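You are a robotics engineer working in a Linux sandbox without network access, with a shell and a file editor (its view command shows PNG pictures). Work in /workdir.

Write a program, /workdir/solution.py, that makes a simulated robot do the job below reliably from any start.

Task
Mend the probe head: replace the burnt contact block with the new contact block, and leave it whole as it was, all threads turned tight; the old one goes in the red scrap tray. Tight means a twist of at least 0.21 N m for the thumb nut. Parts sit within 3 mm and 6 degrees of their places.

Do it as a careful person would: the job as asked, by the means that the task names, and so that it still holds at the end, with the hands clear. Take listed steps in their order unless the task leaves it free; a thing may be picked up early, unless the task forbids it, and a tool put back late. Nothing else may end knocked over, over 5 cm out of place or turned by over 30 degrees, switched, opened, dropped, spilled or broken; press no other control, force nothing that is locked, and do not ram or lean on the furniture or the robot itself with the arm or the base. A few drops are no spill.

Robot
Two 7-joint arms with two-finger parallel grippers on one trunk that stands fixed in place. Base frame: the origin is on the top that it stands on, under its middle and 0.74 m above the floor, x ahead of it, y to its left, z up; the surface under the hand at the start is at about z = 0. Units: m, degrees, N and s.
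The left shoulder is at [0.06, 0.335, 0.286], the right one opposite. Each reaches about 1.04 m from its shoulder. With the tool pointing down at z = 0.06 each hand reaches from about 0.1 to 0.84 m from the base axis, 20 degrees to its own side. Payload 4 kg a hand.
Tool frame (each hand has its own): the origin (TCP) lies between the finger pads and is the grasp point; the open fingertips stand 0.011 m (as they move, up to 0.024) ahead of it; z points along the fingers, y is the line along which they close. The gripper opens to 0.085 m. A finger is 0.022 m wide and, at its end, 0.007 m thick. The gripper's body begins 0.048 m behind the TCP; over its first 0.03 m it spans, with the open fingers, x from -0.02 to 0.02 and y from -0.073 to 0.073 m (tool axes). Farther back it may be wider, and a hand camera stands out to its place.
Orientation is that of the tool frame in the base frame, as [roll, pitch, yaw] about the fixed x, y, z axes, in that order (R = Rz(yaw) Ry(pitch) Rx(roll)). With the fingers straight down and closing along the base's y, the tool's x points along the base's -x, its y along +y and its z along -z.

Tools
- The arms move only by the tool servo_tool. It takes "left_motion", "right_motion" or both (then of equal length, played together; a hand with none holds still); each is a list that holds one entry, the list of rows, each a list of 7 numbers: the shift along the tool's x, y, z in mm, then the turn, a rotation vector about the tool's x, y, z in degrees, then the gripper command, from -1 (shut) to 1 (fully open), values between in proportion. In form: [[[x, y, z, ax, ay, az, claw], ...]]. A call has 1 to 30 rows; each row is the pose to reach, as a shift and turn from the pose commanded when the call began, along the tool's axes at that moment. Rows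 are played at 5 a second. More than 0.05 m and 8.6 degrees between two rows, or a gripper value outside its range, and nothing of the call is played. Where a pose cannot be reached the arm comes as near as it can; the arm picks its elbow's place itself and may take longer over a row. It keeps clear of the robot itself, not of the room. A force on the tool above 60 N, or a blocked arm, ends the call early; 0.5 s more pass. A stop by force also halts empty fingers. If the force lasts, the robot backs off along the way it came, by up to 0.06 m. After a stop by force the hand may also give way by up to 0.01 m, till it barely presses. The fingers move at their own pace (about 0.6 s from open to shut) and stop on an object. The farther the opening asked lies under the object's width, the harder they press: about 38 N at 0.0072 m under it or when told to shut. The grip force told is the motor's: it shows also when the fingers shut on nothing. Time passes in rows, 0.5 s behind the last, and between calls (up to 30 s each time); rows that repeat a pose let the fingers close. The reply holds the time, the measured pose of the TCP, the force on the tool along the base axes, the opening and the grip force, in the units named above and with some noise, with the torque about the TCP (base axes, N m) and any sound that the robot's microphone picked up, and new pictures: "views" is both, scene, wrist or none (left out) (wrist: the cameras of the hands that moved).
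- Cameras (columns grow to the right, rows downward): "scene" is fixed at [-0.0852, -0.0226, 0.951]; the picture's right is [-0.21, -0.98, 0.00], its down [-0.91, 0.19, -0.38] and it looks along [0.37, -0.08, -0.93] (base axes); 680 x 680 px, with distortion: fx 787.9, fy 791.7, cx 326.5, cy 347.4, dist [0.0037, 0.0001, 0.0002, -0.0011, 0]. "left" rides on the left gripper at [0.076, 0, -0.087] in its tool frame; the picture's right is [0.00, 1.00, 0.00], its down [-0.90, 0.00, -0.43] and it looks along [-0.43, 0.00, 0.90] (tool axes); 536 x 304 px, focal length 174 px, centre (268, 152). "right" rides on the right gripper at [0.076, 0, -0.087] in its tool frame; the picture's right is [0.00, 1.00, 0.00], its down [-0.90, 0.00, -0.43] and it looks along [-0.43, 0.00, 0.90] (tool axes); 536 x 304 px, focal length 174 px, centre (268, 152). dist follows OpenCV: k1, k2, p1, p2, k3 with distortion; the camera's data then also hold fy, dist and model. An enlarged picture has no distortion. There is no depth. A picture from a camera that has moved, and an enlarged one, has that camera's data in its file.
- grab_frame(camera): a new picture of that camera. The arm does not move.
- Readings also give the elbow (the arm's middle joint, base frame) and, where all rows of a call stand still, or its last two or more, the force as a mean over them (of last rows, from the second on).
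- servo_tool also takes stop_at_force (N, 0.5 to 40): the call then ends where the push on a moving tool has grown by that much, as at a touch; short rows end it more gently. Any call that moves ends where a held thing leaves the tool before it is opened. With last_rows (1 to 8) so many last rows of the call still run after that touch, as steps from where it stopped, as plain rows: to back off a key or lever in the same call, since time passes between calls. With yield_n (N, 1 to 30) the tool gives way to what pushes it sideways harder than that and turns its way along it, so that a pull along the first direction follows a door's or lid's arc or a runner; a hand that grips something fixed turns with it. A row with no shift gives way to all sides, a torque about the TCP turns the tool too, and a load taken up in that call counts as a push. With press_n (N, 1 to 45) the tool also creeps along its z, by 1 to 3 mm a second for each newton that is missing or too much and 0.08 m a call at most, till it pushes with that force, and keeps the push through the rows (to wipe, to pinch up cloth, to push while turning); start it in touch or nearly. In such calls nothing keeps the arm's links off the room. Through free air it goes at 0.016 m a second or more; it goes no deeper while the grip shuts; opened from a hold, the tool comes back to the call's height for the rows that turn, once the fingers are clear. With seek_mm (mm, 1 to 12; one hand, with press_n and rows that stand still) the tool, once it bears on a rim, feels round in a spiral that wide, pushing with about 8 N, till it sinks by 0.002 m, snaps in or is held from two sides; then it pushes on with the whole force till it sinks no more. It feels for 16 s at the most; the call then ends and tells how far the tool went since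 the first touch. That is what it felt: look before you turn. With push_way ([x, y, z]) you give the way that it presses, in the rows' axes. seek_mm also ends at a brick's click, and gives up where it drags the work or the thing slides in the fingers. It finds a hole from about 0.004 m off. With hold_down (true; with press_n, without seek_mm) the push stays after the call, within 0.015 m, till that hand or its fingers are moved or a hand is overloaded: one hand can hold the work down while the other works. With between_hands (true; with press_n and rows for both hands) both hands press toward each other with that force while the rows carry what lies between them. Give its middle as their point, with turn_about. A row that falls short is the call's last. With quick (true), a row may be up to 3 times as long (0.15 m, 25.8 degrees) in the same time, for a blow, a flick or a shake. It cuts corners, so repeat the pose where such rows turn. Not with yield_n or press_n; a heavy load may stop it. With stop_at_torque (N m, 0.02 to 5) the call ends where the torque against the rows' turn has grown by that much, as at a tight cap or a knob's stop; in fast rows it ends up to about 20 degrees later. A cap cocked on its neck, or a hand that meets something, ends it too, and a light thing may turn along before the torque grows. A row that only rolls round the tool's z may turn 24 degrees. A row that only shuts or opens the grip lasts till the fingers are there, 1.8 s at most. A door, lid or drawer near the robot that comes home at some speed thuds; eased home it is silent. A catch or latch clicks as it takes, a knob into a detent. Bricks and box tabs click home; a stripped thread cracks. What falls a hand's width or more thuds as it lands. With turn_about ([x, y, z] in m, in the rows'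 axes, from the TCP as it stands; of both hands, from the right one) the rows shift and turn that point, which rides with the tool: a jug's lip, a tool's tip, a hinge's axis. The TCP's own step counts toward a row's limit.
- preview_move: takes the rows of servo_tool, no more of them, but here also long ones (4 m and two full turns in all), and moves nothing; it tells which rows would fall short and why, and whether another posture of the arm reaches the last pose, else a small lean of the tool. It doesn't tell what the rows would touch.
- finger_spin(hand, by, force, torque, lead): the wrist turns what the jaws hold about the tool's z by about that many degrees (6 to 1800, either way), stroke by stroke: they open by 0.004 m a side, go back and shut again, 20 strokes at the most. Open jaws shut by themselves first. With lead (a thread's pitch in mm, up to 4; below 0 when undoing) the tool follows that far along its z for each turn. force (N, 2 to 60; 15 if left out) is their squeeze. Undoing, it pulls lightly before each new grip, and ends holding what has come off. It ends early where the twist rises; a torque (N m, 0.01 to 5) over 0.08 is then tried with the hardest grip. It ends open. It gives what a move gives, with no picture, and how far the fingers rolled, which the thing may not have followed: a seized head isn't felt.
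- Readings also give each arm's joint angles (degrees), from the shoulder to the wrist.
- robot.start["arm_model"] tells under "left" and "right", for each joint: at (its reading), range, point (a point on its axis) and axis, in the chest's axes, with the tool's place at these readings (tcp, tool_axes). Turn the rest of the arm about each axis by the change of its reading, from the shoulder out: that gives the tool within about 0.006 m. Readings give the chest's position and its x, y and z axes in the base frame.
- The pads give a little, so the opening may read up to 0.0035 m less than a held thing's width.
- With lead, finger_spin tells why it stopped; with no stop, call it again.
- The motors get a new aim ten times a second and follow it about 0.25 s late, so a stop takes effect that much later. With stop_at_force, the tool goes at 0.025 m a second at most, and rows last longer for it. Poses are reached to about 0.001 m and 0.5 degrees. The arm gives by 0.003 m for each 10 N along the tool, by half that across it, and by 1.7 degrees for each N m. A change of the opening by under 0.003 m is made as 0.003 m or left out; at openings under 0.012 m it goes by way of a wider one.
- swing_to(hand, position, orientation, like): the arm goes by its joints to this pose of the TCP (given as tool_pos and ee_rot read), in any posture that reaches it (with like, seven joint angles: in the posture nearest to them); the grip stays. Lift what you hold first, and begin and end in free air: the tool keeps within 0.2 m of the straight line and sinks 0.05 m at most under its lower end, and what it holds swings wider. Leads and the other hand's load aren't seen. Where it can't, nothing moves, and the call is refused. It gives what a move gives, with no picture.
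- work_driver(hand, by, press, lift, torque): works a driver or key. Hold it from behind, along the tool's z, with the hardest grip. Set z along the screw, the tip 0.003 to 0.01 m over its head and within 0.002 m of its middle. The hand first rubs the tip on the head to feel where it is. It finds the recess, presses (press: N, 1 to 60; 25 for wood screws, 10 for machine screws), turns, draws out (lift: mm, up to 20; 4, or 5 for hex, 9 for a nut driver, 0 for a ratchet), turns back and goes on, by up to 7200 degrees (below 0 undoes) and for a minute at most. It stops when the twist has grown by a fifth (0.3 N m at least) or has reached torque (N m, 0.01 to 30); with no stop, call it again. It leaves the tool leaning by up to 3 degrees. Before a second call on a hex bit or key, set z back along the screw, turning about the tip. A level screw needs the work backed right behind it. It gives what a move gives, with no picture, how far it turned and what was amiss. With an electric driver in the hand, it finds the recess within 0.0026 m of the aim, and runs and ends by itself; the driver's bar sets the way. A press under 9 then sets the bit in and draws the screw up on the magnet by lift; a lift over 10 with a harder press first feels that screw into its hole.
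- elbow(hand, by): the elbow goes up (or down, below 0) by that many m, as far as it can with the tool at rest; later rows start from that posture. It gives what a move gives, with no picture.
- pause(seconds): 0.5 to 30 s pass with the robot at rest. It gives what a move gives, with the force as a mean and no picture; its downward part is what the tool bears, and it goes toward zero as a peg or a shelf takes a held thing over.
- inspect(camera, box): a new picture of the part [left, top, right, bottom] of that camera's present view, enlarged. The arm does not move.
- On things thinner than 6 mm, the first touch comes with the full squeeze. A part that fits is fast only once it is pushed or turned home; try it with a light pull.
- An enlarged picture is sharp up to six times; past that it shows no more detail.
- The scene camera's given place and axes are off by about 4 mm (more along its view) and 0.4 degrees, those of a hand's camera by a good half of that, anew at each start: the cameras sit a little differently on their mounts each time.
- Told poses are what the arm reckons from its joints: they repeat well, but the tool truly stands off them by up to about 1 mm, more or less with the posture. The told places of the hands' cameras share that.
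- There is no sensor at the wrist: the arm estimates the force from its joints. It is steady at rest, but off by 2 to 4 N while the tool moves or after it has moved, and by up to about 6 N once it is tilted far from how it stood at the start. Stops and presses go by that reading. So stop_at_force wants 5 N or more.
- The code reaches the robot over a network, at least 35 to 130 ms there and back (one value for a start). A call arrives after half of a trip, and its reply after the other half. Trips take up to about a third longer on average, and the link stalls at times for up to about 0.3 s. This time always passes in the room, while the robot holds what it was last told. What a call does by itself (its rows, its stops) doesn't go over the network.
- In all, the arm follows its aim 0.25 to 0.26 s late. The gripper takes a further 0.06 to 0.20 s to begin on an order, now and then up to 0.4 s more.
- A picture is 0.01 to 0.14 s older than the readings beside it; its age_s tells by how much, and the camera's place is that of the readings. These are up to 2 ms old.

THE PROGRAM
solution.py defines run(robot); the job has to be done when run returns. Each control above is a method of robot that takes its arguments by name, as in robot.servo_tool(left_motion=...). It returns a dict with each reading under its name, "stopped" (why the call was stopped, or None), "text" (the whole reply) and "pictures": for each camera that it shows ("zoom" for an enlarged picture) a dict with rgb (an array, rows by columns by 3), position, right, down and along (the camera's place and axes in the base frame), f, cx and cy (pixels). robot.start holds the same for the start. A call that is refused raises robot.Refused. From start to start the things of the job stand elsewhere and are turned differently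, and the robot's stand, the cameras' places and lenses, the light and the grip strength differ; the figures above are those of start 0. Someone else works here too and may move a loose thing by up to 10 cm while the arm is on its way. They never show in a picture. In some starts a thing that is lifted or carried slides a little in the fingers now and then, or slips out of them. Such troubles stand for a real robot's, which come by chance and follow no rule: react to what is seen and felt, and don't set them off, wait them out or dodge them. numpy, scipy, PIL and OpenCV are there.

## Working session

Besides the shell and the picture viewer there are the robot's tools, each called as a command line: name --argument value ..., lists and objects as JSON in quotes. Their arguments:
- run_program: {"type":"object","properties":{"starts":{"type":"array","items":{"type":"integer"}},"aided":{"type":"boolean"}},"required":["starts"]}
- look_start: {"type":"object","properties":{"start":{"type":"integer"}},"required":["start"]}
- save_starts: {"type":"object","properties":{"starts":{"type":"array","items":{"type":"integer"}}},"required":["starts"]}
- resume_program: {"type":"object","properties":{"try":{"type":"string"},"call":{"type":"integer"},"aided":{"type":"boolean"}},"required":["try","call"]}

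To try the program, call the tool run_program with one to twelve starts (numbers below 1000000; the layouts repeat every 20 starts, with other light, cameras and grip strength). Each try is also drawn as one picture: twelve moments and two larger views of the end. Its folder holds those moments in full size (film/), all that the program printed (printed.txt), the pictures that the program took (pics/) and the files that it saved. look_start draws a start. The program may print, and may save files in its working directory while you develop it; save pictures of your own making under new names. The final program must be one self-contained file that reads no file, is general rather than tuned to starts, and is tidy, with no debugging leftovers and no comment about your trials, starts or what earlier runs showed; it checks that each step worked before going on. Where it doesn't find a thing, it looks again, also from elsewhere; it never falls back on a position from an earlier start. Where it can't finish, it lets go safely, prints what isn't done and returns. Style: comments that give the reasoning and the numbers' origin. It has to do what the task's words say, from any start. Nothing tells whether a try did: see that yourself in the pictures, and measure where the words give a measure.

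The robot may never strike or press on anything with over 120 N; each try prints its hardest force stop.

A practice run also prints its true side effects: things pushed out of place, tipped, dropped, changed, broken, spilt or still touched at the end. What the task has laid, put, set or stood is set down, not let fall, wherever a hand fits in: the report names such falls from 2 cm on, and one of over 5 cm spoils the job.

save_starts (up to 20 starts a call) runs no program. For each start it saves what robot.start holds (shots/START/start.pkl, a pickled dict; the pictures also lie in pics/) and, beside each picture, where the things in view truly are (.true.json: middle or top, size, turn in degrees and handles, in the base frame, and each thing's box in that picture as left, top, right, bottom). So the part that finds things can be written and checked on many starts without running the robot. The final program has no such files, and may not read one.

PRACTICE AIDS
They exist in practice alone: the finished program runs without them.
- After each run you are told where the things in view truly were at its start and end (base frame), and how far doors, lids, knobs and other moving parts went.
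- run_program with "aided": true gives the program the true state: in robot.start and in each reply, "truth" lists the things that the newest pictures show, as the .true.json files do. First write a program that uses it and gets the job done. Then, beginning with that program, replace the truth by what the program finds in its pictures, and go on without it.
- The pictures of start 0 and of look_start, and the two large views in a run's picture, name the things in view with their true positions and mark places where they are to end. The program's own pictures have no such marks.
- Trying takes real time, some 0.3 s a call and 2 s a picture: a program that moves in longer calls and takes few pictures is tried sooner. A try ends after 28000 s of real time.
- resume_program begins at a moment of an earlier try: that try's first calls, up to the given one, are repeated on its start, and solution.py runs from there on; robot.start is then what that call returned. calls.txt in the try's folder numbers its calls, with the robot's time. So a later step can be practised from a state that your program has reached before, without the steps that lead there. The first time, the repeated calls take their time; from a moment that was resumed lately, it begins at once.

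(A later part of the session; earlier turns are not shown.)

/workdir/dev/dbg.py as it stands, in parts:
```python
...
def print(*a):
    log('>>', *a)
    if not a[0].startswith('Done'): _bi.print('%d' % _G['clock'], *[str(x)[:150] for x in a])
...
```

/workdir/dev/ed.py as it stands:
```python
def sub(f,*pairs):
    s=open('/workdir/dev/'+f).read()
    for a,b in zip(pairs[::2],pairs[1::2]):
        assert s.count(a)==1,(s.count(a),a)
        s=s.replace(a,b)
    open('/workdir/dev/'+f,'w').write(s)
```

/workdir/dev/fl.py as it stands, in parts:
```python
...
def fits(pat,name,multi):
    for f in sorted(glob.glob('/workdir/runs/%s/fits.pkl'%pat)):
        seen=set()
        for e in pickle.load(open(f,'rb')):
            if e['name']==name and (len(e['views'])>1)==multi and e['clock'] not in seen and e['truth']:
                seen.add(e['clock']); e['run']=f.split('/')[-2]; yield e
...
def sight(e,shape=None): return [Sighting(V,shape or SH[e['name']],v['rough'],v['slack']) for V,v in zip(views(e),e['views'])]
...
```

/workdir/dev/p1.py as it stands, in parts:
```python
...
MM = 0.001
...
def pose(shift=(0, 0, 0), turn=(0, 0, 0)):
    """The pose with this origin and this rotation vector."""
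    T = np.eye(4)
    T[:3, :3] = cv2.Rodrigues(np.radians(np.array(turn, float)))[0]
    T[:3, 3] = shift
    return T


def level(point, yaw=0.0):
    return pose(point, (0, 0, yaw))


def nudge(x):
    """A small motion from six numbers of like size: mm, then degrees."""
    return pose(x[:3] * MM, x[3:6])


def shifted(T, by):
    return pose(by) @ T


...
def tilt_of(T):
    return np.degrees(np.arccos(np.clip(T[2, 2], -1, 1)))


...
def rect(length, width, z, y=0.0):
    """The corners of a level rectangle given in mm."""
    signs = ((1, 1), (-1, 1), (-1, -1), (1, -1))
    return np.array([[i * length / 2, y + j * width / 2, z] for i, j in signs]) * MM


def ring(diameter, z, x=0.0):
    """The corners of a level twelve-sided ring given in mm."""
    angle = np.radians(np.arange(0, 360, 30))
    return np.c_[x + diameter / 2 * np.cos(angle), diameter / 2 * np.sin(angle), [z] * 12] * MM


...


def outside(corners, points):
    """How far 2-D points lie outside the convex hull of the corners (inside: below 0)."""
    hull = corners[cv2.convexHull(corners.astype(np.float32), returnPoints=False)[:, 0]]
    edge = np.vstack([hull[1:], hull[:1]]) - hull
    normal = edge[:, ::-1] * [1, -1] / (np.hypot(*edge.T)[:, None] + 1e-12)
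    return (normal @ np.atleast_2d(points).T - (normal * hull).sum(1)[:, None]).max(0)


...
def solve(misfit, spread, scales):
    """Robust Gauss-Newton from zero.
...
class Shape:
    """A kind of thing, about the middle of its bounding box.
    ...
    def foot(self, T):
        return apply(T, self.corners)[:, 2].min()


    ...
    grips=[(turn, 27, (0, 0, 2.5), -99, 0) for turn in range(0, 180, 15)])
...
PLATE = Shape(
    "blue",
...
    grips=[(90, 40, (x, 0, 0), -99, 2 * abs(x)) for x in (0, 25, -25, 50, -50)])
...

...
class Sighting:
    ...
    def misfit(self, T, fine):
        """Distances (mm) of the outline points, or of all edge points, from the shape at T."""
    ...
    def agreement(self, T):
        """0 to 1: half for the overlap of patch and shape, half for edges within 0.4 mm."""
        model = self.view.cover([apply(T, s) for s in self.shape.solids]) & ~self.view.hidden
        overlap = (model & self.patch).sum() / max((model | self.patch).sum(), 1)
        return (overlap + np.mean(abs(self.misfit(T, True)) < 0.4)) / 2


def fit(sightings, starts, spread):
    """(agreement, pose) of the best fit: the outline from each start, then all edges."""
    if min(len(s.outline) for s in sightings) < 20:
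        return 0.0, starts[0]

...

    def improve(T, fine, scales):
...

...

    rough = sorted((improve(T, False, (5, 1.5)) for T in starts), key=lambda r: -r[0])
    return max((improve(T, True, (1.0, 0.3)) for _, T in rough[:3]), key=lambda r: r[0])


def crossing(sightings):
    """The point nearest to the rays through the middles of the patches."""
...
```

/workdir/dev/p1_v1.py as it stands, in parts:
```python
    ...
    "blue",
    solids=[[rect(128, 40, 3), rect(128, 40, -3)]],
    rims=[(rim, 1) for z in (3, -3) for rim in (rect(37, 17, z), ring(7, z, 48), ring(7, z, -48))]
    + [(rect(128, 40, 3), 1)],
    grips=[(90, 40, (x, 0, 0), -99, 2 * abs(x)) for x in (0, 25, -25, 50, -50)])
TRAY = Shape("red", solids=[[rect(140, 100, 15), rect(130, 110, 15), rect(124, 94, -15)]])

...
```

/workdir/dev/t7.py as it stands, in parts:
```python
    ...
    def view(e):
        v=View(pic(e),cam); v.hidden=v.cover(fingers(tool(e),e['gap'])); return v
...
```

```bash
cd /workdir/dev && cp p1.py p1_v1.py && cp p2.py p2_v1.py && python - <<'E'
from ed import sub
sub('p1.py',
'''def outside(corners, points):''',
'''def rounded(length, width, radius, z):
    """Corners whose hull is a level rectangle with rounded corners, given in mm."""
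    middles = rect(length - 2 * radius, width - 2 * radius, z)
    return np.vstack([ring(2 * radius, 0) + middle for middle in middles])


def outside(corners, points):''',
'''    solids=[[rect(128, 40, 3), rect(128, 40, -3)]],
    rims=[(rim, 1) for z in (3, -3) for rim in (rect(37, 17, z), ring(7, z, 48), ring(7, z, -48))]
    + [(rect(128, 40, 3), 1)],''',
'''    solids=[[rect(128, 40, 2.5), rect(128, 40, -2.5), rect(127, 39, 3), rect(127, 39, -3)]],
    rims=[(rect(127, 39, 3), 1)] + [(rim, 1) for z in (3, -3) for rim in
                                    (rect(37, 17.5, z), ring(7.5, z, 48), ring(7.5, z, -48))],''',
'''PLATE = Shape(''','''# A chamfered bar 128 x 40 x 6 with a window for the block's tower and a hole for each stud.
PLATE = Shape(''',
'''TRAY = Shape("red", solids=[[rect(140, 100, 15), rect(130, 110, 15), rect(124, 94, -15)]])''',
'''TRAY = Shape("red", solids=[[rounded(139, 109, 11, 15), rounded(128, 98, 11, -15)]],
             rims=[(rounded(134.5, 104.5, 9, 15), 1)])''',
'''    def improve(T, fine, scales):
        T = T @ nudge(solve(lambda x: np.hstack([s.misfit(T @ nudge(x), fine) for s in sightings]),
                            spread, scales))
        return np.mean([s.agreement(T) for s in sightings]), T
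''',
'''    # The rays of two views miss each other by up to 0.5 mm, as the arm is not quite where
    # it is told to be.  A seventh unknown takes that up; otherwise it passes for a tilt.
    across = np.cross(*((sightings[k].view.pose - starts[0])[:3, 3] for k in (0, -1)))
    across *= MM / (norm(across) + 1e-12)

    def improve(T, fine, scales):
        def seen(x):
            return zip(sightings, (shifted(T @ nudge(x), way * x[6] * across) for way in (1, -1)))

        x = solve(lambda x: np.hstack([s.misfit(at, fine) for s, at in seen(x)]),
                  (*spread, 0.3), scales)
        return np.mean([s.agreement(at) for s, at in seen(x)]), T @ nudge(x)
''')
E
cat > t9.py <<'E'
from fl import *
import sys,time
name={'p':'clamp plate','t':'red scrap tray','n':'thumb nut','b':'burnt contact block','c':'new contact block'}[sys.argv[1]]
for e in list(fits(sys.argv[2] if len(sys.argv)>2 else '01[89]*',name,True))[:40]:
    S=sight(e); sh=S[0].shape; t=e['truth']; o='%s %4d tilt%3d z%2d old %.2f|'%(e['run'][2:],e['clock'],t['tilt'],t['centre'][2]/MM,e['q'])
    starts=[level(crossing(S),y) for y in range(0,360,25)]; t0=time.time()
    F=[fit(S,starts,(10,10,10,.001,.001,20))]+[fit(S,[T@pose(turn=r) for T in starts],(10,10,10,10,10,20)) for r in sh.rests]
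    for q,T in F[:2]: o+=' %.2f %s t%.0f |'%(q,np.round((T[:3,3]-t['centre'])/MM,1),tilt_of(T))
    for q,T in F[2:]: o+=' %.2f t%.0f f%.0f|'%(q,tilt_of(T),sh.foot(T)/MM)
    print(o,'%.1fs'%(time.time()-t0))
E
python t9.py p > /tmp/p.txt & python t9.py t > /tmp/t.txt; wait; cat /tmp/p.txt /tmp/t.txt
```

```text
8_start10  438 tilt  0 z39 old 0.75| 0.77 [-0.2 -0.3  0.5] t0 | 0.77 [-0.2 -0.3  0.5] t1 | 0.6s
8_start10  460 tilt  0 z 3 old 0.83| 0.93 [ 0.  -0.1  0.2] t0 | 0.93 [ 0.1 -0.1  0.5] t2 | 0.6s
8_start10  556 tilt  0 z 3 old 0.83| 0.93 [ 0.  -0.2  0.4] t0 | 0.93 [-0.  -0.2  0.5] t1 | 0.6s
8_start10  585 tilt  0 z39 old 0.71| 0.75 [0.2 0.2 1. ] t0 | 0.75 [0.2 0.3 1.1] t2 | 0.6s
8_start3  475 tilt  0 z39 old 0.75| 0.75 [ 1.   0.2 -0.2] t0 | 0.75 [1.  0.3 0. ] t2 | 0.6s
8_start3  496 tilt  9 z17 old 0.86| 0.79 [ 0.5  0.4 -0.2] t0 | 0.88 [ 0.7  0.4 -0.7] t7 | 0.6s
8_start3  510 tilt  9 z17 old 0.85| 0.80 [ 0.7  0.5 -0.4] t0 | 0.87 [ 0.8  0.5 -1. ] t8 | 0.6s
8_start3  524 tilt  9 z17 old 0.82| 0.78 [0.6 0.4 0.1] t0 | 0.83 [ 0.7  0.5 -0.4] t7 | 0.7s
8_start3  551 tilt  0 z 3 old 0.89| 0.93 [ 0.5 -0.2 -0.7] t0 | 0.93 [ 0.5 -0.2 -0.7] t0 | 0.5s
8_start3  638 tilt  0 z 3 old 0.85| 0.90 [ 0.5 -0.1 -1. ] t0 | 0.90 [ 0.6 -0.1 -0.9] t1 | 0.5s
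8_start3  666 tilt  0 z39 old 0.72| 0.75 [0.9 0.7 0.2] t0 | 0.76 [0.9 0.6 0.1] t2 | 0.5s
9_start11  461 tilt  0 z39 old 0.74| 0.75 [0.1 1.  1. ] t0 | 0.76 [0.1 1.1 0.6] t2 | 0.6s
9_start11  487 tilt  0 z 3 old 0.84| 0.86 [-1.2  1.   0.9] t0 | 0.88 [-1.2  1.1  1.9] t2 | 0.5s
9_start11  592 tilt  0 z 3 old 0.83| 0.87 [-1.1  0.8  0.4] t0 | 0.89 [-1.   0.9  0.3] t2 | 0.6s
9_start11  620 tilt  0 z39 old 0.71| 0.72 [-1.1  1.1  0.2] t0 | 0.73 [-1.1  1.2  0.2] t3 | 0.6s
9_start13  457 tilt  0 z39 old 0.72| 0.75 [-0.5 -0.4  0.5] t0 | 0.76 [-0.6 -0.5  0.3] t1 | 0.6s
9_start13  483 tilt  0 z 3 old 0.80| 0.86 [-0.1  0.7 -0.4] t0 | 0.87 [ 0.1  0.7 -0. ] t1 | 0.6s
9_start13  578 tilt  0 z 3 old 0.83| 0.88 [-0.2  0.4 -0.5] t0 | 0.87 [-0.3  0.3 -0.3] t2 | 0.6s
9_start13  606 tilt  0 z39 old 0.72| 0.76 [-0.2  0.4  0.5] t0 | 0.75 [-0.4  0.3  0.5] t1 | 0.6s
9_start15  456 tilt  0 z39 old 0.72| 0.77 [0.4 0.6 0.9] t0 | 0.77 [0.4 0.6 0.9] t2 | 0.6s
9_start15  483 tilt  0 z 3 old 0.86| 0.89 [ 0.7 -0.9  0.2] t0 | 0.89 [ 0.6 -0.7  0.2] t1 | 0.6s
9_start15  580 tilt  0 z 3 old 0.85| 0.92 [ 0.6 -0.9  0.3] t0 | 0.92 [ 0.5 -0.9  0.2] t0 | 0.5s
9_start15  609 tilt  0 z39 old 0.74| 0.77 [ 0.7 -0.2  0.4] t0 | 0.74 [ 0.5 -0.5  2.6] t10 | 0.6s
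9_start16  458 tilt  0 z39 old 0.74| 0.79 [-0.4  0.4  0.6] t0 | 0.79 [-0.3  0.4  0.5] t1 | 0.6s
9_start16  476 tilt  0 z39 old 0.74| 0.77 [-0.4 -0.   0.5] t0 | 0.77 [-0.4 -0.1  0.6] t1 | 0.6s
9_start16  496 tilt 17 z 9 old 0.82| 0.70 [-0.3  0.3 -0.4] t0 | 0.86 [-0.1  0.5  0.9] t16 | 0.6s
9_start16  526 tilt  0 z 3 old 0.87| 0.88 [-0.5  0.9  0.9] t0 | 0.90 [-0.5  0.8  1. ] t3 | 0.5s
9_start16  625 tilt  0 z 3 old 0.86| 0.91 [-0.5  0.1  0.3] t0 | 0.81 [-1.   0.   4.9] t8 | 0.6s
9_start16  653 tilt  0 z39 old 0.74| 0.78 [-0.7  0.6  0.4] t0 | 0.78 [-0.7  0.5  0.5] t1 | 0.6s
9_start17  483 tilt  0 z39 old 0.72| 0.76 [0.9 0.  0.4] t0 | 0.76 [1.  0.  0.3] t1 | 0.6s
9_start17  510 tilt  0 z 3 old 0.83| 0.86 [ 0.4 -0.4 -0.3] t0 | 0.89 [ 0.3 -0.4 -0.4] t1 | 0.6s
9_start2  475 tilt  0 z39 old 0.71| 0.75 [-0.3  0.   1.2] t0 | 0.76 [-0.2 -0.   1.2] t1 | 0.5s
9_start2  494 tilt  0 z39 old 0.70| 0.74 [-0.5  0.5  0.5] t0 | 0.75 [-0.4  0.5  0.6] t2 | 0.6s
9_start2  524 tilt  0 z 3 old 0.81| 0.89 [-0.1  0.5 -0.5] t0 | 0.89 [ 0.   0.4 -0.4] t1 | 0.6s
9_start2  631 tilt  0 z 3 old 0.84| 0.90 [-0.1  0.7 -0.6] t0 | 0.90 [ 0.1  0.6 -0.7] t1 | 0.6s
9_start2  662 tilt  0 z39 old 0.70| 0.74 [-1.   0.4  1.2] t0 | 0.74 [-1.   0.4  1.4] t2 | 0.6s
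9_start2  689 tilt  0 z39 old 0.71| 0.74 [-0.2  0.1  0.8] t0 | 0.76 [-0.2  0.1  0.9] t1 | 0.6s
9_start2  717 tilt  0 z39 old 0.71| 0.76 [-0.9  0.6  0.3] t0 | 0.76 [-0.9  0.5  0.3] t1 | 0.6s
9_start4  456 tilt  0 z39 old 0.74| 0.77 [ 0.5 -0.4  1.1] t0 | 0.76 [ 0.4 -0.5  1.2] t1 | 0.6s
9_start4  482 tilt  0 z 3 old 0.89| 0.89 [-0.1 -0.8 -0.3] t0 | 0.91 [-0.1 -0.8  0.2] t1 | 0.6s
8_start10  465 tilt  0 z15 old 0.60| 0.73 [-0.6 -0.   0.3] t0 | 0.74 [-0.7 -0.   0.2] t0 | 0.5s
8_start10  473 tilt  0 z15 old 0.64| 0.74 [-1.1  0.5 -0.3] t0 | 0.74 [-1.1  0.5 -0.3] t0 | 0.5s
8_start10  482 tilt  0 z15 old 0.64| 0.76 [-1.4 -0.4 -0.3] t0 | 0.76 [-1.3 -0.4 -0.1] t0 | 0.6s
8_start10 1099 tilt  0 z15 old 0.62| 0.71 [-0.9 -0.  -0.2] t0 | 0.72 [-0.9 -0.1  0.1] t1 | 0.5s
8_start10 1105 tilt  0 z15 old 0.67| 0.73 [-0.9  0.4 -0.4] t0 | 0.74 [-0.9  0.4 -0.2] t1 | 0.5s
8_start10 1115 tilt  0 z15 old 0.63| 0.73 [-1.3 -0.2 -0.4] t0 | 0.73 [-1.3 -0.2 -0.5] t0 | 0.5s
8_start3  557 tilt  0 z15 old 0.63| 0.74 [ 0.7 -0.4 -0.4] t0 | 0.74 [ 0.7 -0.4 -0.5] t0 | 0.5s
8_start3  563 tilt  0 z15 old 0.70| 0.77 [ 1.  -0.8 -0.6] t0 | 0.77 [ 1.  -0.9 -0.8] t1 | 0.5s
8_start3 1276 tilt  0 z15 old 0.64| 0.73 [ 0.6 -0.3 -0.4] t0 | 0.73 [ 0.6 -0.3 -0.4] t0 | 0.5s
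8_start3 1281 tilt  0 z15 old 0.68| 0.74 [ 0.9 -0.9 -0.5] t0 | 0.74 [ 0.9 -1.  -0.6] t1 | 0.5s
8_start3 1291 tilt  0 z15 old 0.66| 0.73 [ 1.1  0.2 -0.6] t0 | 0.74 [ 1.   0.2 -0.8] t1 | 0.5s
9_start11  494 tilt  0 z15 old 0.66| 0.73 [ 0.4  1.  -0. ] t0 | 0.73 [ 0.4  1.  -0.1] t0 | 0.5s
9_start11  500 tilt  0 z15 old 0.64| 0.74 [0.  0.8 0.1] t0 | 0.74 [ 0.   0.7 -0.1] t1 | 0.4s
9_start11  508 tilt  0 z15 old 0.67| 0.78 [0.6 0.7 0.4] t0 | 0.79 [0.6 0.7 0.4] t0 | 0.5s
9_start13  490 tilt  0 z15 old 0.65| 0.71 [-0.6  0.9 -0.6] t0 | 0.72 [-0.6  0.8 -0.7] t0 | 0.5s
9_start13  494 tilt  0 z15 old 0.69| 0.73 [-0.5  0.5 -0.4] t0 | 0.72 [-0.5  0.5 -0.4] t0 | 0.5s
9_start13  498 tilt  0 z15 old 0.69| 0.73 [-0.7  0.7 -0.6] t0 | 0.73 [-0.5  0.6 -0.1] t1 | 0.5s
9_start15  487 tilt  0 z15 old 0.63| 0.72 [-0.1 -0.3  0.8] t0 | 0.72 [-0.2 -0.5  0.5] t1 | 0.5s
9_start15  493 tilt  0 z15 old 0.66| 0.74 [-0.7 -0.3  0.1] t0 | 0.74 [-0.7 -0.2  0.1] t0 | 0.5s
9_start15  501 tilt  0 z15 old 0.62| 0.71 [-0.8 -1.2  0.6] t0 | 0.71 [-0.9 -1.1 -0. ] t1 | 0.5s
9_start16  532 tilt  0 z15 old 0.65| 0.69 [1.1 0.2 0.6] t0 | 0.69 [ 0.7  0.3 -0.2] t1 | 0.5s
9_start16  539 tilt  0 z15 old 0.65| 0.71 [ 0.3  0.7 -0.3] t0 | 0.71 [ 0.4  0.7 -0.2] t1 | 0.5s
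9_start16  548 tilt  0 z15 old 0.65| 0.73 [ 0.4  0.3 -0.1] t0 | 0.73 [ 0.2  0.2 -0.1] t1 | 0.5s
9_start17  517 tilt  0 z15 old 0.64| 0.73 [-0.  -0.2 -0.4] t0 | 0.73 [-0.  -0.2 -0.6] t0 | 0.5s
9_start17  521 tilt  0 z15 old 0.64| 0.73 [-0.1 -0.1 -0.6] t0 | 0.73 [-0.1 -0.1 -0.6] t0 | 0.5s
9_start17  526 tilt  0 z15 old 0.67| 0.73 [ 0.2 -0.  -0.4] t0 | 0.73 [ 0.2 -0.  -0.5] t0 | 0.5s
9_start2  529 tilt  0 z15 old 0.62| 0.72 [0.1 0.3 0.4] t0 | 0.72 [ 0.   0.1 -0.2] t1 | 0.5s
9_start2  535 tilt  0 z15 old 0.66| 0.75 [-0.4 -0.1 -0.2] t0 | 0.75 [-0.4 -0.1 -0.2] t0 | 0.5s
9_start2  544 tilt  0 z15 old 0.66| 0.75 [-0.3 -0.1 -0.5] t0 | 0.75 [-0.3 -0.1 -0.5] t0 | 0.5s
9_start4  488 tilt  0 z15 old 0.65| 0.72 [0.1 0.3 0.2] t0 | 0.72 [-0.2  0.1 -0.5] t0 | 0.5s
9_start4  493 tilt  0 z15 old 0.69| 0.73 [-0.4  0.3 -0.3] t0 | 0.73 [-0.4  0.3 -0.3] t0 | 0.5s
9_start4  501 tilt  0 z15 old 0.66| 0.76 [-0.4 -0.1 -0.3] t0 | 0.76 [-0.4 -0.1 -0.4] t0 | 0.5s
9_start6  485 tilt  0 z15 old 0.68| 0.69 [ 0.3 -0.4  0.4] t0 | 0.70 [-0.1 -0.1 -0.8] t1 | 0.5s
9_start6  493 tilt  0 z15 old 0.68| 0.72 [ 0.1 -0.1 -0.2] t0 | 0.72 [ 0.1 -0.1 -0.2] t0 | 0.5s
9_start6  501 tilt  0 z15 old 0.64| 0.75 [-0.1  0.2 -0.1] t0 | 0.74 [-0.1  0.2 -0.2] t0 | 0.5s
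9_start7  488 tilt  0 z15 old 0.65| 0.74 [-1.1 -0.5  0.5] t0 | 0.72 [-1.3 -0.5  0.3] t1 | 0.5s
9_start7  494 tilt  0 z15 old 0.67| 0.73 [-1.6 -0.4 -0. ] t0 | 0.73 [-1.6 -0.4 -0.1] t0 | 0.5s
9_start7  502 tilt  0 z15 old 0.63| 0.76 [-1.3 -1.1  0.4] t0 | 0.76 [-1.3 -1.1  0.4] t0 | 0.5s
9_start8  488 tilt  0 z15 old 0.63| 0.75 [0.2 0.9 0.2] t0 | 0.75 [0.2 0.9 0.1] t0 | 0.5s
9_start8  500 tilt  0 z15 old 0.64| 0.74 [-0.3  1.6  0.6] t0 | 0.75 [-0.3  1.6  0.6] t0 | 0.5s
```

```bash
cd /workdir/dev && sed -i 's/\[:40\]/[:200]/' t9.py && (python t9.py n > /tmp/n.txt &  (python t9.py b > /tmp/b.txt; python t9.py c > /tmp/c.txt); wait); grep -v "z50\|z51" /tmp/n.txt | cut -c1-170; grep "z5[01]" /tmp/n.txt | head -8; head -14 /tmp/b.txt; head -14 /tmp/c.txt
```

```text
8_start10  232 tilt  0 z 8 old 0.86| 0.88 [-0.  -0.1  0.6] t0 | 0.88 [ 0.  -0.1  0.6] t0 | 0.68 t128 f-2| 0.83 t180 f6| 1.3s
8_start10  432 tilt  0 z 8 old 0.87| 0.87 [-0.5 -0.6  0.2] t0 | 0.87 [-0.6 -0.6  0.2] t0 | 0.68 t126 f-2| 0.82 t180 f5| 1.3s
8_start10  590 tilt  0 z 8 old 0.87| 0.87 [ 0.2 -0.2  1.1] t0 | 0.87 [ 0.2 -0.2  1.1] t0 | 0.68 t126 f-2| 0.83 t180 f6| 1.4s
8_start10  736 tilt  0 z 8 old 0.87| 0.87 [-0.5 -0.5  0.8] t0 | 0.87 [-0.5 -0.5  0.8] t0 | 0.70 t128 f-1| 0.83 t180 f6| 1.2s
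8_start3  269 tilt  0 z 8 old 0.89| 0.89 [ 1.1 -0.1  0.1] t0 | 0.89 [ 1.1 -0.1  0.1] t0 | 0.68 t128 f-3| 0.84 t180 f5| 1.2s
8_start3  471 tilt  0 z 8 old 0.87| 0.87 [ 0.6 -0.1 -0.4] t0 | 0.87 [ 0.5 -0.  -0.4] t0 | 0.66 t129 f-3| 0.83 t180 f5| 1.1s
8_start3  672 tilt  0 z 8 old 0.88| 0.88 [ 1.  -0.   0.1] t0 | 0.88 [ 1.  -0.   0.1] t0 | 0.68 t128 f-2| 0.83 t180 f5| 1.2s
8_start3  822 tilt  0 z 8 old 0.88| 0.88 [ 0.6 -0.1 -0.5] t0 | 0.88 [ 0.6 -0.2 -0.5] t0 | 0.66 t129 f-3| 0.82 t180 f4| 1.3s
9_start11  255 tilt  0 z 8 old 0.87| 0.87 [0.2 0.7 0.2] t0 | 0.87 [0.1 0.7 0.2] t0 | 0.67 t129 f-2| 0.83 t180 f5| 1.2s
9_start11  456 tilt  0 z 8 old 0.87| 0.87 [-0.4  0.8  1. ] t0 | 0.87 [-0.4  0.8  1. ] t0 | 0.65 t124 f-3| 0.82 t180 f6| 1.2s
9_start11  626 tilt  0 z 8 old 0.87| 0.87 [-0.1  0.8  0. ] t0 | 0.87 [-0.1  0.8  0. ] t0 | 0.67 t129 f-2| 0.84 t180 f5| 1.1s
9_start11  793 tilt  0 z 8 old 0.88| 0.88 [-0.7  0.4 -0.5] t0 | 0.88 [-0.8  0.4 -0.5] t1 | 0.67 t127 f-2| 0.83 t179 f4| 1.2s
9_start13  272 tilt  0 z 8 old 0.91| 0.91 [-0.5  0.2  0.4] t0 | 0.91 [-0.5  0.2  0.4] t0 | 0.66 t127 f-2| 0.84 t180 f5| 1.3s
9_start13  452 tilt  0 z 8 old 0.92| 0.92 [-0.2  0.2  0.7] t0 | 0.92 [-0.2  0.2  0.7] t0 | 0.67 t125 f-3| 0.85 t180 f6| 1.2s
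9_start13  611 tilt  0 z 8 old 0.91| 0.90 [-0.5  0.3  0.5] t0 | 0.90 [-0.5  0.3  0.5] t0 | 0.67 t126 f-3| 0.84 t180 f5| 1.2s
9_start13  780 tilt  0 z 8 old 0.94| 0.94 [-0.2  0.1  0.7] t0 | 0.94 [-0.3  0.1  0.7] t0 | 0.67 t125 f-3| 0.87 t179 f5| 1.2s
9_start15  251 tilt  0 z 8 old 0.91| 0.92 [ 0.8 -0.2  0.4] t0 | 0.92 [ 0.8 -0.2  0.4] t0 | 0.65 t128 f-2| 0.86 t180 f5| 1.1s
9_start15  449 tilt  0 z 8 old 0.85| 0.86 [0.6 0.2 0.5] t0 | 0.86 [0.6 0.2 0.5] t0 | 0.68 t128 f-2| 0.84 t180 f5| 1.2s
9_start15  614 tilt  0 z 8 old 0.83| 0.92 [ 0.7 -0.1  1. ] t0 | 0.92 [ 0.7 -0.1  1. ] t0 | 0.67 t126 f-0| 0.87 t180 f6| 1.3s
9_start15  634 tilt  0 z 8 old 0.83| 0.94 [1.1 0.  0.2] t0 | 0.94 [1.1 0.  0.2] t0 | 0.68 t127 f-3| 0.87 t180 f5| 1.2s
9_start16  254 tilt  0 z 8 old 0.97| 0.97 [-0.4  0.4  0.7] t0 | 0.97 [-0.4  0.4  0.8] t0 | 0.68 t48 f-1| 0.89 t180 f6| 1.3s
9_start16  452 tilt  0 z 8 old 0.84| 0.85 [-0.5 -0.3  0.8] t0 | 0.85 [-0.5 -0.3  0.8] t0 | 0.60 t119 f-2| 0.78 t180 f6| 1.3s
9_start16  657 tilt  0 z 8 old 0.96| 0.96 [-0.5  0.5  0.5] t0 | 0.96 [-0.5  0.5  0.5] t0 | 0.71 t130 f-1| 0.88 t180 f5| 1.1s
9_start16  819 tilt  0 z 8 old 0.83| 0.83 [-0.4 -0.4  0.9] t0 | 0.83 [-0.4 -0.4  0.9] t0 | 0.60 t124 f-2| 0.77 t180 f6| 1.3s
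9_start17  275 tilt  0 z 8 old 0.88| 0.88 [0.3 0.1 0.3] t0 | 0.88 [0.3 0.1 0.4] t0 | 0.69 t130 f-2| 0.84 t180 f5| 1.3s
9_start17  476 tilt  0 z 8 old 0.84| 0.87 [0.7 0.  0.3] t0 | 0.87 [0.7 0.1 0.3] t0 | 0.70 t129 f-1| 0.83 t180 f5| 1.2s
9_start2  266 tilt  0 z 8 old 0.82| 0.92 [-0.6  0.7  0.4] t0 | 0.92 [-0.6  0.7  0.4] t0 | 0.65 t119 f-2| 0.86 t180 f5| 1.2s
9_start2  469 tilt  0 z 8 old 0.82| 0.86 [-0.2 -0.3  0.1] t0 | 0.86 [-0.2 -0.4  0.1] t0 | 0.66 t124 f-3| 0.83 t180 f5| 1.3s
9_start4  251 tilt  0 z 8 old 0.89| 0.89 [-0.2  0.1  1. ] t0 | 0.89 [-0.2  0.2  1. ] t0 | 0.68 t129 f-1| 0.83 t180 f6| 1.3s
9_start4  451 tilt  0 z 8 old 0.89| 0.89 [-0.2 -0.1  0.4] t0 | 0.89 [-0.2 -0.1  0.4] t0 | 0.68 t128 f-2| 0.84 t180 f5| 1.2s
9_start4  615 tilt  0 z 8 old 0.88| 0.88 [-0.4 -0.1  0.4] t0 | 0.88 [-0.4 -0.1  0.4] t0 | 0.68 t128 f-2| 0.83 t180 f5| 1.1s
9_start4  759 tilt  0 z 8 old 0.89| 0.89 [-0.3  0.1  0.7] t0 | 0.89 [-0.3  0.1  0.7] t0 | 0.67 t124 f-1| 0.84 t180 f6| 1.2s
9_start6  242 tilt  0 z 8 old 0.85| 0.85 [-0.6 -0.4  0.9] t0 | 0.85 [-0.6 -0.3  0.9] t0 | 0.65 t122 f-2| 0.81 t180 f6| 1.2s
9_start6  447 tilt  0 z 8 old 0.88| 0.88 [-0.4  0.2  1.4] t0 | 0.88 [-0.3  0.2  1.4] t0 | 0.66 t127 f-1| 0.83 t180 f6| 1.2s
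9_start6  614 tilt  0 z 8 old 0.86| 0.86 [-0.5  0.   0.3] t0 | 0.86 [-0.5  0.   0.3] t0 | 0.66 t127 f-3| 0.82 t180 f5| 1.1s
9_start6  759 tilt  0 z 8 old 0.89| 0.89 [-0.4 -0.1  0.1] t0 | 0.89 [-0.4 -0.1  0.1] t0 | 0.68 t129 f-2| 0.84 t180 f5| 1.1s
9_start7  253 tilt  0 z 8 old 0.80| 0.80 [ 0.2 -0.9  1.2] t0 | 0.80 [ 0.3 -0.9  1.2] t0 | 0.61 t53 f-1| 0.77 t180 f6| 1.2s
9_start7  451 tilt  0 z 8 old 0.87| 0.87 [ 0.  -0.7  0.6] t0 | 0.88 [-0.  -0.8  0.6] t0 | 0.67 t129 f-1| 0.83 t180 f5| 1.1s
9_start7  696 tilt  0 z 8 old 0.83| 0.82 [ 0.4 -0.9  0.8] t0 | 0.82 [ 0.4 -0.9  0.8] t0 | 0.62 t125 f-3| 0.79 t180 f6| 1.1s
9_start8  252 tilt  0 z 8 old 0.77| 0.80 [0.1 1.  0.5] t0 | 0.80 [0.1 1.  0.5] t0 | 0.59 t68 f-4| 0.75 t180 f5| 1.3s
9_start8  449 tilt  0 z 8 old 0.79| 0.87 [0.6 0.6 1.1] t0 | 0.87 [0.6 0.6 1.2] t0 | 0.65 t128 f-1| 0.81 t180 f6| 1.2s
9_start8  642 tilt  0 z 8 old 0.74| 0.77 [-0.2  1.   1. ] t0 | 0.77 [-0.2  1.   1. ] t0 | 0.56 t73 f-4| 0.72 t180 f6| 1.3s
9_start8  789 tilt  0 z 8 old 0.83| 0.86 [0.2 0.7 0.4] t0 | 0.86 [0.2 0.7 0.3] t0 | 0.62 t114 f-6| 0.78 t180 f5| 1.3s
9_start9  254 tilt  0 z 8 old 0.86| 0.86 [ 0.2  0.2 -0.3] t0 | 0.86 [ 0.1  0.2 -0.3] t0 | 0.67 t127 f-3| 0.82 t179 f5| 1.1s
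9_start9  435 tilt  0 z 8 old 0.88| 0.88 [0.8 0.8 0.2] t0 | 0.88 [0.8 0.8 0.2] t0 | 0.65 t125 f-2| 0.83 t180 f5| 1.1s
9_start9  622 tilt  0 z 8 old 0.87| 0.87 [0.2 0.5 0.7] t0 | 0.87 [0.3 0.5 0.7] t1 | 0.66 t127 f-2| 0.84 t179 f6| 1.1s
9_start9  771 tilt  0 z 8 old 0.88| 0.88 [0.6 0.9 0.1] t0 | 0.88 [0.5 0.9 0.1] t0 | 0.67 t127 f-2| 0.84 t180 f5| 1.0s
8_start10   16 tilt  0 z50 old 0.76| 0.76 [-1.9 -2.1 -0.3] t0 | 0.76 [-1.9 -2.1 -0.3] t0 | 0.58 t99 f39| 0.69 t180 f47| 1.5s
8_start10   21 tilt  0 z50 old 0.77| 0.77 [-1.7 -2.2 -0.2] t0 | 0.77 [-1.7 -2.2 -0.2] t0 | 0.61 t108 f39| 0.68 t180 f47| 1.5s
8_start10   56 tilt  0 z50 old 0.78| 0.78 [ 0.1 -0.3  0.2] t0 | 0.78 [ 0.1 -0.2  0.3] t0 | 0.57 t102 f39| 0.70 t180 f47| 1.6s
8_start10  238 tilt  0 z50 old 0.78| 0.78 [-0.1 -0.1  0.3] t0 | 0.78 [-0.1 -0.1  0.3] t0 | 0.59 t104 f41| 0.70 t180 f47| 1.6s
8_start10  730 tilt  0 z50 old 0.76| 0.76 [ 0.1 -0.2  0.6] t0 | 0.76 [ 0.1 -0.1  0.6] t0 | 0.57 t104 f41| 0.67 t180 f48| 1.5s
8_start10  874 tilt  0 z50 old 0.76| 0.76 [-0.  -0.4  0.6] t0 | 0.76 [-0.  -0.3  0.6] t0 | 0.56 t101 f41| 0.68 t180 f49| 1.6s
8_start10 1085 tilt  0 z50 old 0.77| 0.77 [ 0.1 -0.2  0.8] t0 | 0.77 [ 0.1 -0.1  0.8] t1 | 0.57 t103 f41| 0.70 t180 f48| 1.5s
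8_start10 1091 tilt  0 z50 old 0.78| 0.77 [-0.1 -0.5 -0. ] t0 | 0.77 [-0.2 -0.6 -0. ] t1 | 0.57 t101 f39| 0.70 t179 f47| 1.5s
8_start10  489 tilt  0 z41 old 0.85| 0.84 [-0.3 -0.4 -0.1] t0 | 0.84 [-0.2 -0.3  0.1] t1 | 0.57 t93 f10| 0.54 t99 f16| 0.52 t64 f7| 0.51 t126 f14| 0.68 t179 f8| 2.7s
8_start10  515 tilt  0 z21 old 0.75| 0.86 [-0.3 -0.3 -0.4] t0 | 0.86 [-0.3 -0.2 -0.5] t1 | 0.56 t84 f-11| 0.47 t104 f0| 0.53 t63 f-21| 0.54 t126 f-15| 0.68 t180 f-12| 2.8s
8_start10 1121 tilt  0 z21 old 0.80| 0.87 [-0.4 -0.1 -0.5] t0 | 0.80 [-0.1 -0.5  0.1] t3 | 0.57 t83 f-14| 0.56 t87 f-13| 0.56 t64 f-19| 0.52 t115 f-6| 0.70 t180 f-12| 2.8s
8_start3  569 tilt  0 z41 old 0.83| 0.82 [ 0.4  0.5 -0.5] t0 | 0.83 [ 0.4  0.5 -0.3] t0 | 0.54 t82 f8| 0.51 t102 f18| 0.52 t59 f0| 0.52 t132 f10| 0.69 t178 f8| 2.7s
8_start3  596 tilt  0 z21 old 0.87| 0.87 [ 0.2  0.1 -0.8] t0 | 0.87 [ 0.2  0.1 -0.9] t0 | 0.57 t84 f-11| 0.50 t110 f2| 0.57 t65 f-18| 0.51 t114 f-5| 0.70 t180 f-12| 2.7s
8_start3 1297 tilt  0 z21 old 0.86| 0.86 [ 0.1  0.2 -0.5] t0 | 0.86 [ 0.1  0.2 -0.5] t0 | 0.58 t84 f-11| 0.50 t111 f2| 0.57 t64 f-18| 0.51 t115 f-5| 0.70 t180 f-12| 2.7s
9_start11  515 tilt  0 z41 old 0.83| 0.84 [-0.5  0.7 -0.4] t0 | 0.84 [-0.5  0.7 -0.4] t0 | 0.56 t92 f10| 0.48 t100 f12| 0.55 t56 f5| 0.50 t129 f11| 0.65 t179 f8| 2.6s
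9_start11  543 tilt  0 z21 old 0.89| 0.89 [-0.5  0.2 -0.7] t0 | 0.89 [-0.5  0.2 -0.7] t0 | 0.53 t85 f-14| 0.46 t106 f13| 0.52 t63 f-23| 0.48 t120 f-6| 0.70 t179 f-13| 2.5s
9_start13  506 tilt  0 z41 old 0.88| 0.87 [-0.4 -0.3  0.6] t0 | 0.88 [-0.5 -0.3  0.5] t1 | 0.59 t89 f7| 0.57 t100 f9| 0.52 t53 f1| 0.50 t128 f14| 0.72 t178 f9| 2.6s
9_start13  535 tilt  0 z21 old 0.77| 0.89 [-0.4 -0.2 -0.3] t0 | 0.77 [ 0.1 -0.  -0.1] t4 | 0.59 t83 f-12| 0.56 t85 f-13| 0.52 t68 f-9| 0.51 t114 f-2| 0.70 t180 f-12| 2.6s
9_start15  509 tilt  0 z41 old 0.87| 0.86 [0.3 0.2 0.1] t0 | 0.86 [0.3 0.2 0.1] t0 | 0.56 t83 f8| 0.54 t98 f12| 0.55 t55 f5| 0.51 t128 f17| 0.70 t179 f8| 2.4s
9_start15  537 tilt  0 z21 old 0.85| 0.84 [-0.4 -0.5  0.7] t0 | 0.87 [-0.  -0.3  0.7] t0 | 0.59 t82 f-10| 0.51 t101 f5| 0.54 t65 f-14| 0.52 t121 f-9| 0.71 t180 f-11| 2.5s
9_start16  556 tilt  0 z41 old 0.84| 0.84 [-0.4  0.   0.8] t0 | 0.84 [-0.4  0.   0.5] t0 | 0.57 t90 f7| 0.53 t101 f8| 0.50 t68 f10| 0.50 t132 f15| 0.69 t178 f9| 2.5s
9_start16  583 tilt  0 z21 old 0.84| 0.75 [0.1 0.3 0.5] t0 | 0.84 [ 0.3 -0.4  0.5] t0 | 0.56 t83 f-12| 0.50 t98 f5| 0.53 t69 f-13| 0.51 t115 f-4| 0.69 t180 f-11| 2.6s
8_start10   50 tilt  0 z17 old 0.88| 0.88 [ 0.3 -0.2 -0.1] t0 | 0.88 [ 0.3 -0.2 -0.1] t0 | 0.61 t92 f-13| 0.53 t100 f6| 0.55 t65 f-17| 0.57 t132 f-14| 0.77 t180 f-16| 2.4s
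8_start10  523 tilt  0 z17 old 0.86| 0.86 [ 0.3 -0.1  0.3] t0 | 0.86 [ 0.2 -0.1  0.2] t0 | 0.60 t91 f-13| 0.54 t94 f-13| 0.54 t64 f-19| 0.54 t127 f-12| 0.74 t179 f-15| 2.4s
8_start10  549 tilt  0 z41 old 0.85| 0.87 [ 0.6 -0.1  0.3] t0 | 0.86 [ 0.6 -0.1  0.1] t0 | 0.58 t94 f11| 0.52 t101 f19| 0.55 t57 f1| 0.50 t127 f15| 0.70 t179 f8| 2.5s
8_start3   57 tilt  0 z17 old 0.82| 0.86 [ 0.2  0.3 -0.5] t0 | 0.86 [ 0.2  0.3 -0.5] t0 | 0.63 t85 f-16| 0.61 t95 f-14| 0.57 t53 f-22| 0.55 t131 f-12| 0.75 t179 f-16| 2.5s
8_start3  604 tilt  0 z17 old 0.88| 0.88 [ 0.1  0.2 -0.6] t0 | 0.88 [ 0.2  0.2 -0.6] t0 | 0.62 t84 f-14| 0.64 t141 f-15| 0.53 t99 f-16| 0.56 t134 f-15| 0.76 t179 f-16| 2.3s
8_start3  631 tilt  0 z41 old 0.83| 0.82 [ 0.8  0.3 -0.8] t0 | 0.83 [ 0.8  0.3 -0.7] t0 | 0.55 t87 f10| 0.49 t124 f14| 0.53 t55 f-0| 0.50 t129 f10| 0.70 t178 f8| 2.5s
9_start11   54 tilt  0 z17 old 0.89| 0.89 [-0.1  1.1 -0.2] t0 | 0.89 [-0.2  1.1 -0.1] t0 | 0.62 t83 f-11| 0.69 t139 f-17| 0.55 t78 f-13| 0.59 t134 f-13| 0.77 t179 f-16| 2.4s
9_start11  551 tilt  0 z17 old 0.89| 0.89 [-0.3  1.1 -0.1] t0 | 0.89 [-0.3  1.1 -0.1] t0 | 0.61 t85 f-10| 0.59 t112 f-12| 0.44 t82 f-6| 0.57 t136 f-13| 0.76 t179 f-16| 2.4s
9_start11  584 tilt  0 z41 old 0.85| 0.85 [-0.7  0.9  0.6] t0 | 0.85 [-0.7  0.9  0.6] t0 | 0.57 t80 f6| 0.52 t101 f20| 0.54 t55 f1| 0.52 t127 f13| 0.70 t179 f9| 2.6s
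9_start13   53 tilt  0 z17 old 0.87| 0.87 [-0.2 -0.1  0.3] t0 | 0.87 [-0.2 -0.1  0.3] t0 | 0.60 t87 f-14| 0.54 t112 f-7| 0.54 t62 f-17| 0.53 t132 f-11| 0.74 t179 f-15| 2.6s
9_start13  542 tilt  0 z17 old 0.86| 0.86 [-0.1 -0.1 -0.4] t0 | 0.86 [-0.1 -0.1 -0.4] t0 | 0.61 t97 f-14| 0.58 t99 f-13| 0.52 t68 f-23| 0.53 t126 f-15| 0.74 t179 f-16| 2.6s
9_start13  571 tilt  0 z41 old 0.85| 0.84 [-0.3  0.1  0.2] t0 | 0.85 [-0.3  0.1  0.6] t1 | 0.58 t94 f8| 0.57 t101 f11| 0.51 t95 f5| 0.51 t125 f13| 0.70 t178 f9| 2.6s
9_start15   51 tilt  0 z17 old 0.88| 0.88 [ 1.  -0.2  0.1] t0 | 0.88 [ 1.  -0.2  0. ] t0 | 0.59 t90 f-12| 0.55 t105 f-6| 0.57 t52 f-27| 0.54 t133 f-14| 0.76 t180 f-16| 2.6s
9_start15  546 tilt  0 z17 old 0.87| 0.88 [ 1.1 -0.2  1.1] t0 | 0.88 [ 1.1 -0.2  1.2] t0 | 0.58 t89 f-12| 0.53 t112 f-9| 0.55 t54 f-24| 0.54 t133 f-15| 0.75 t179 f-15| 2.6s
```

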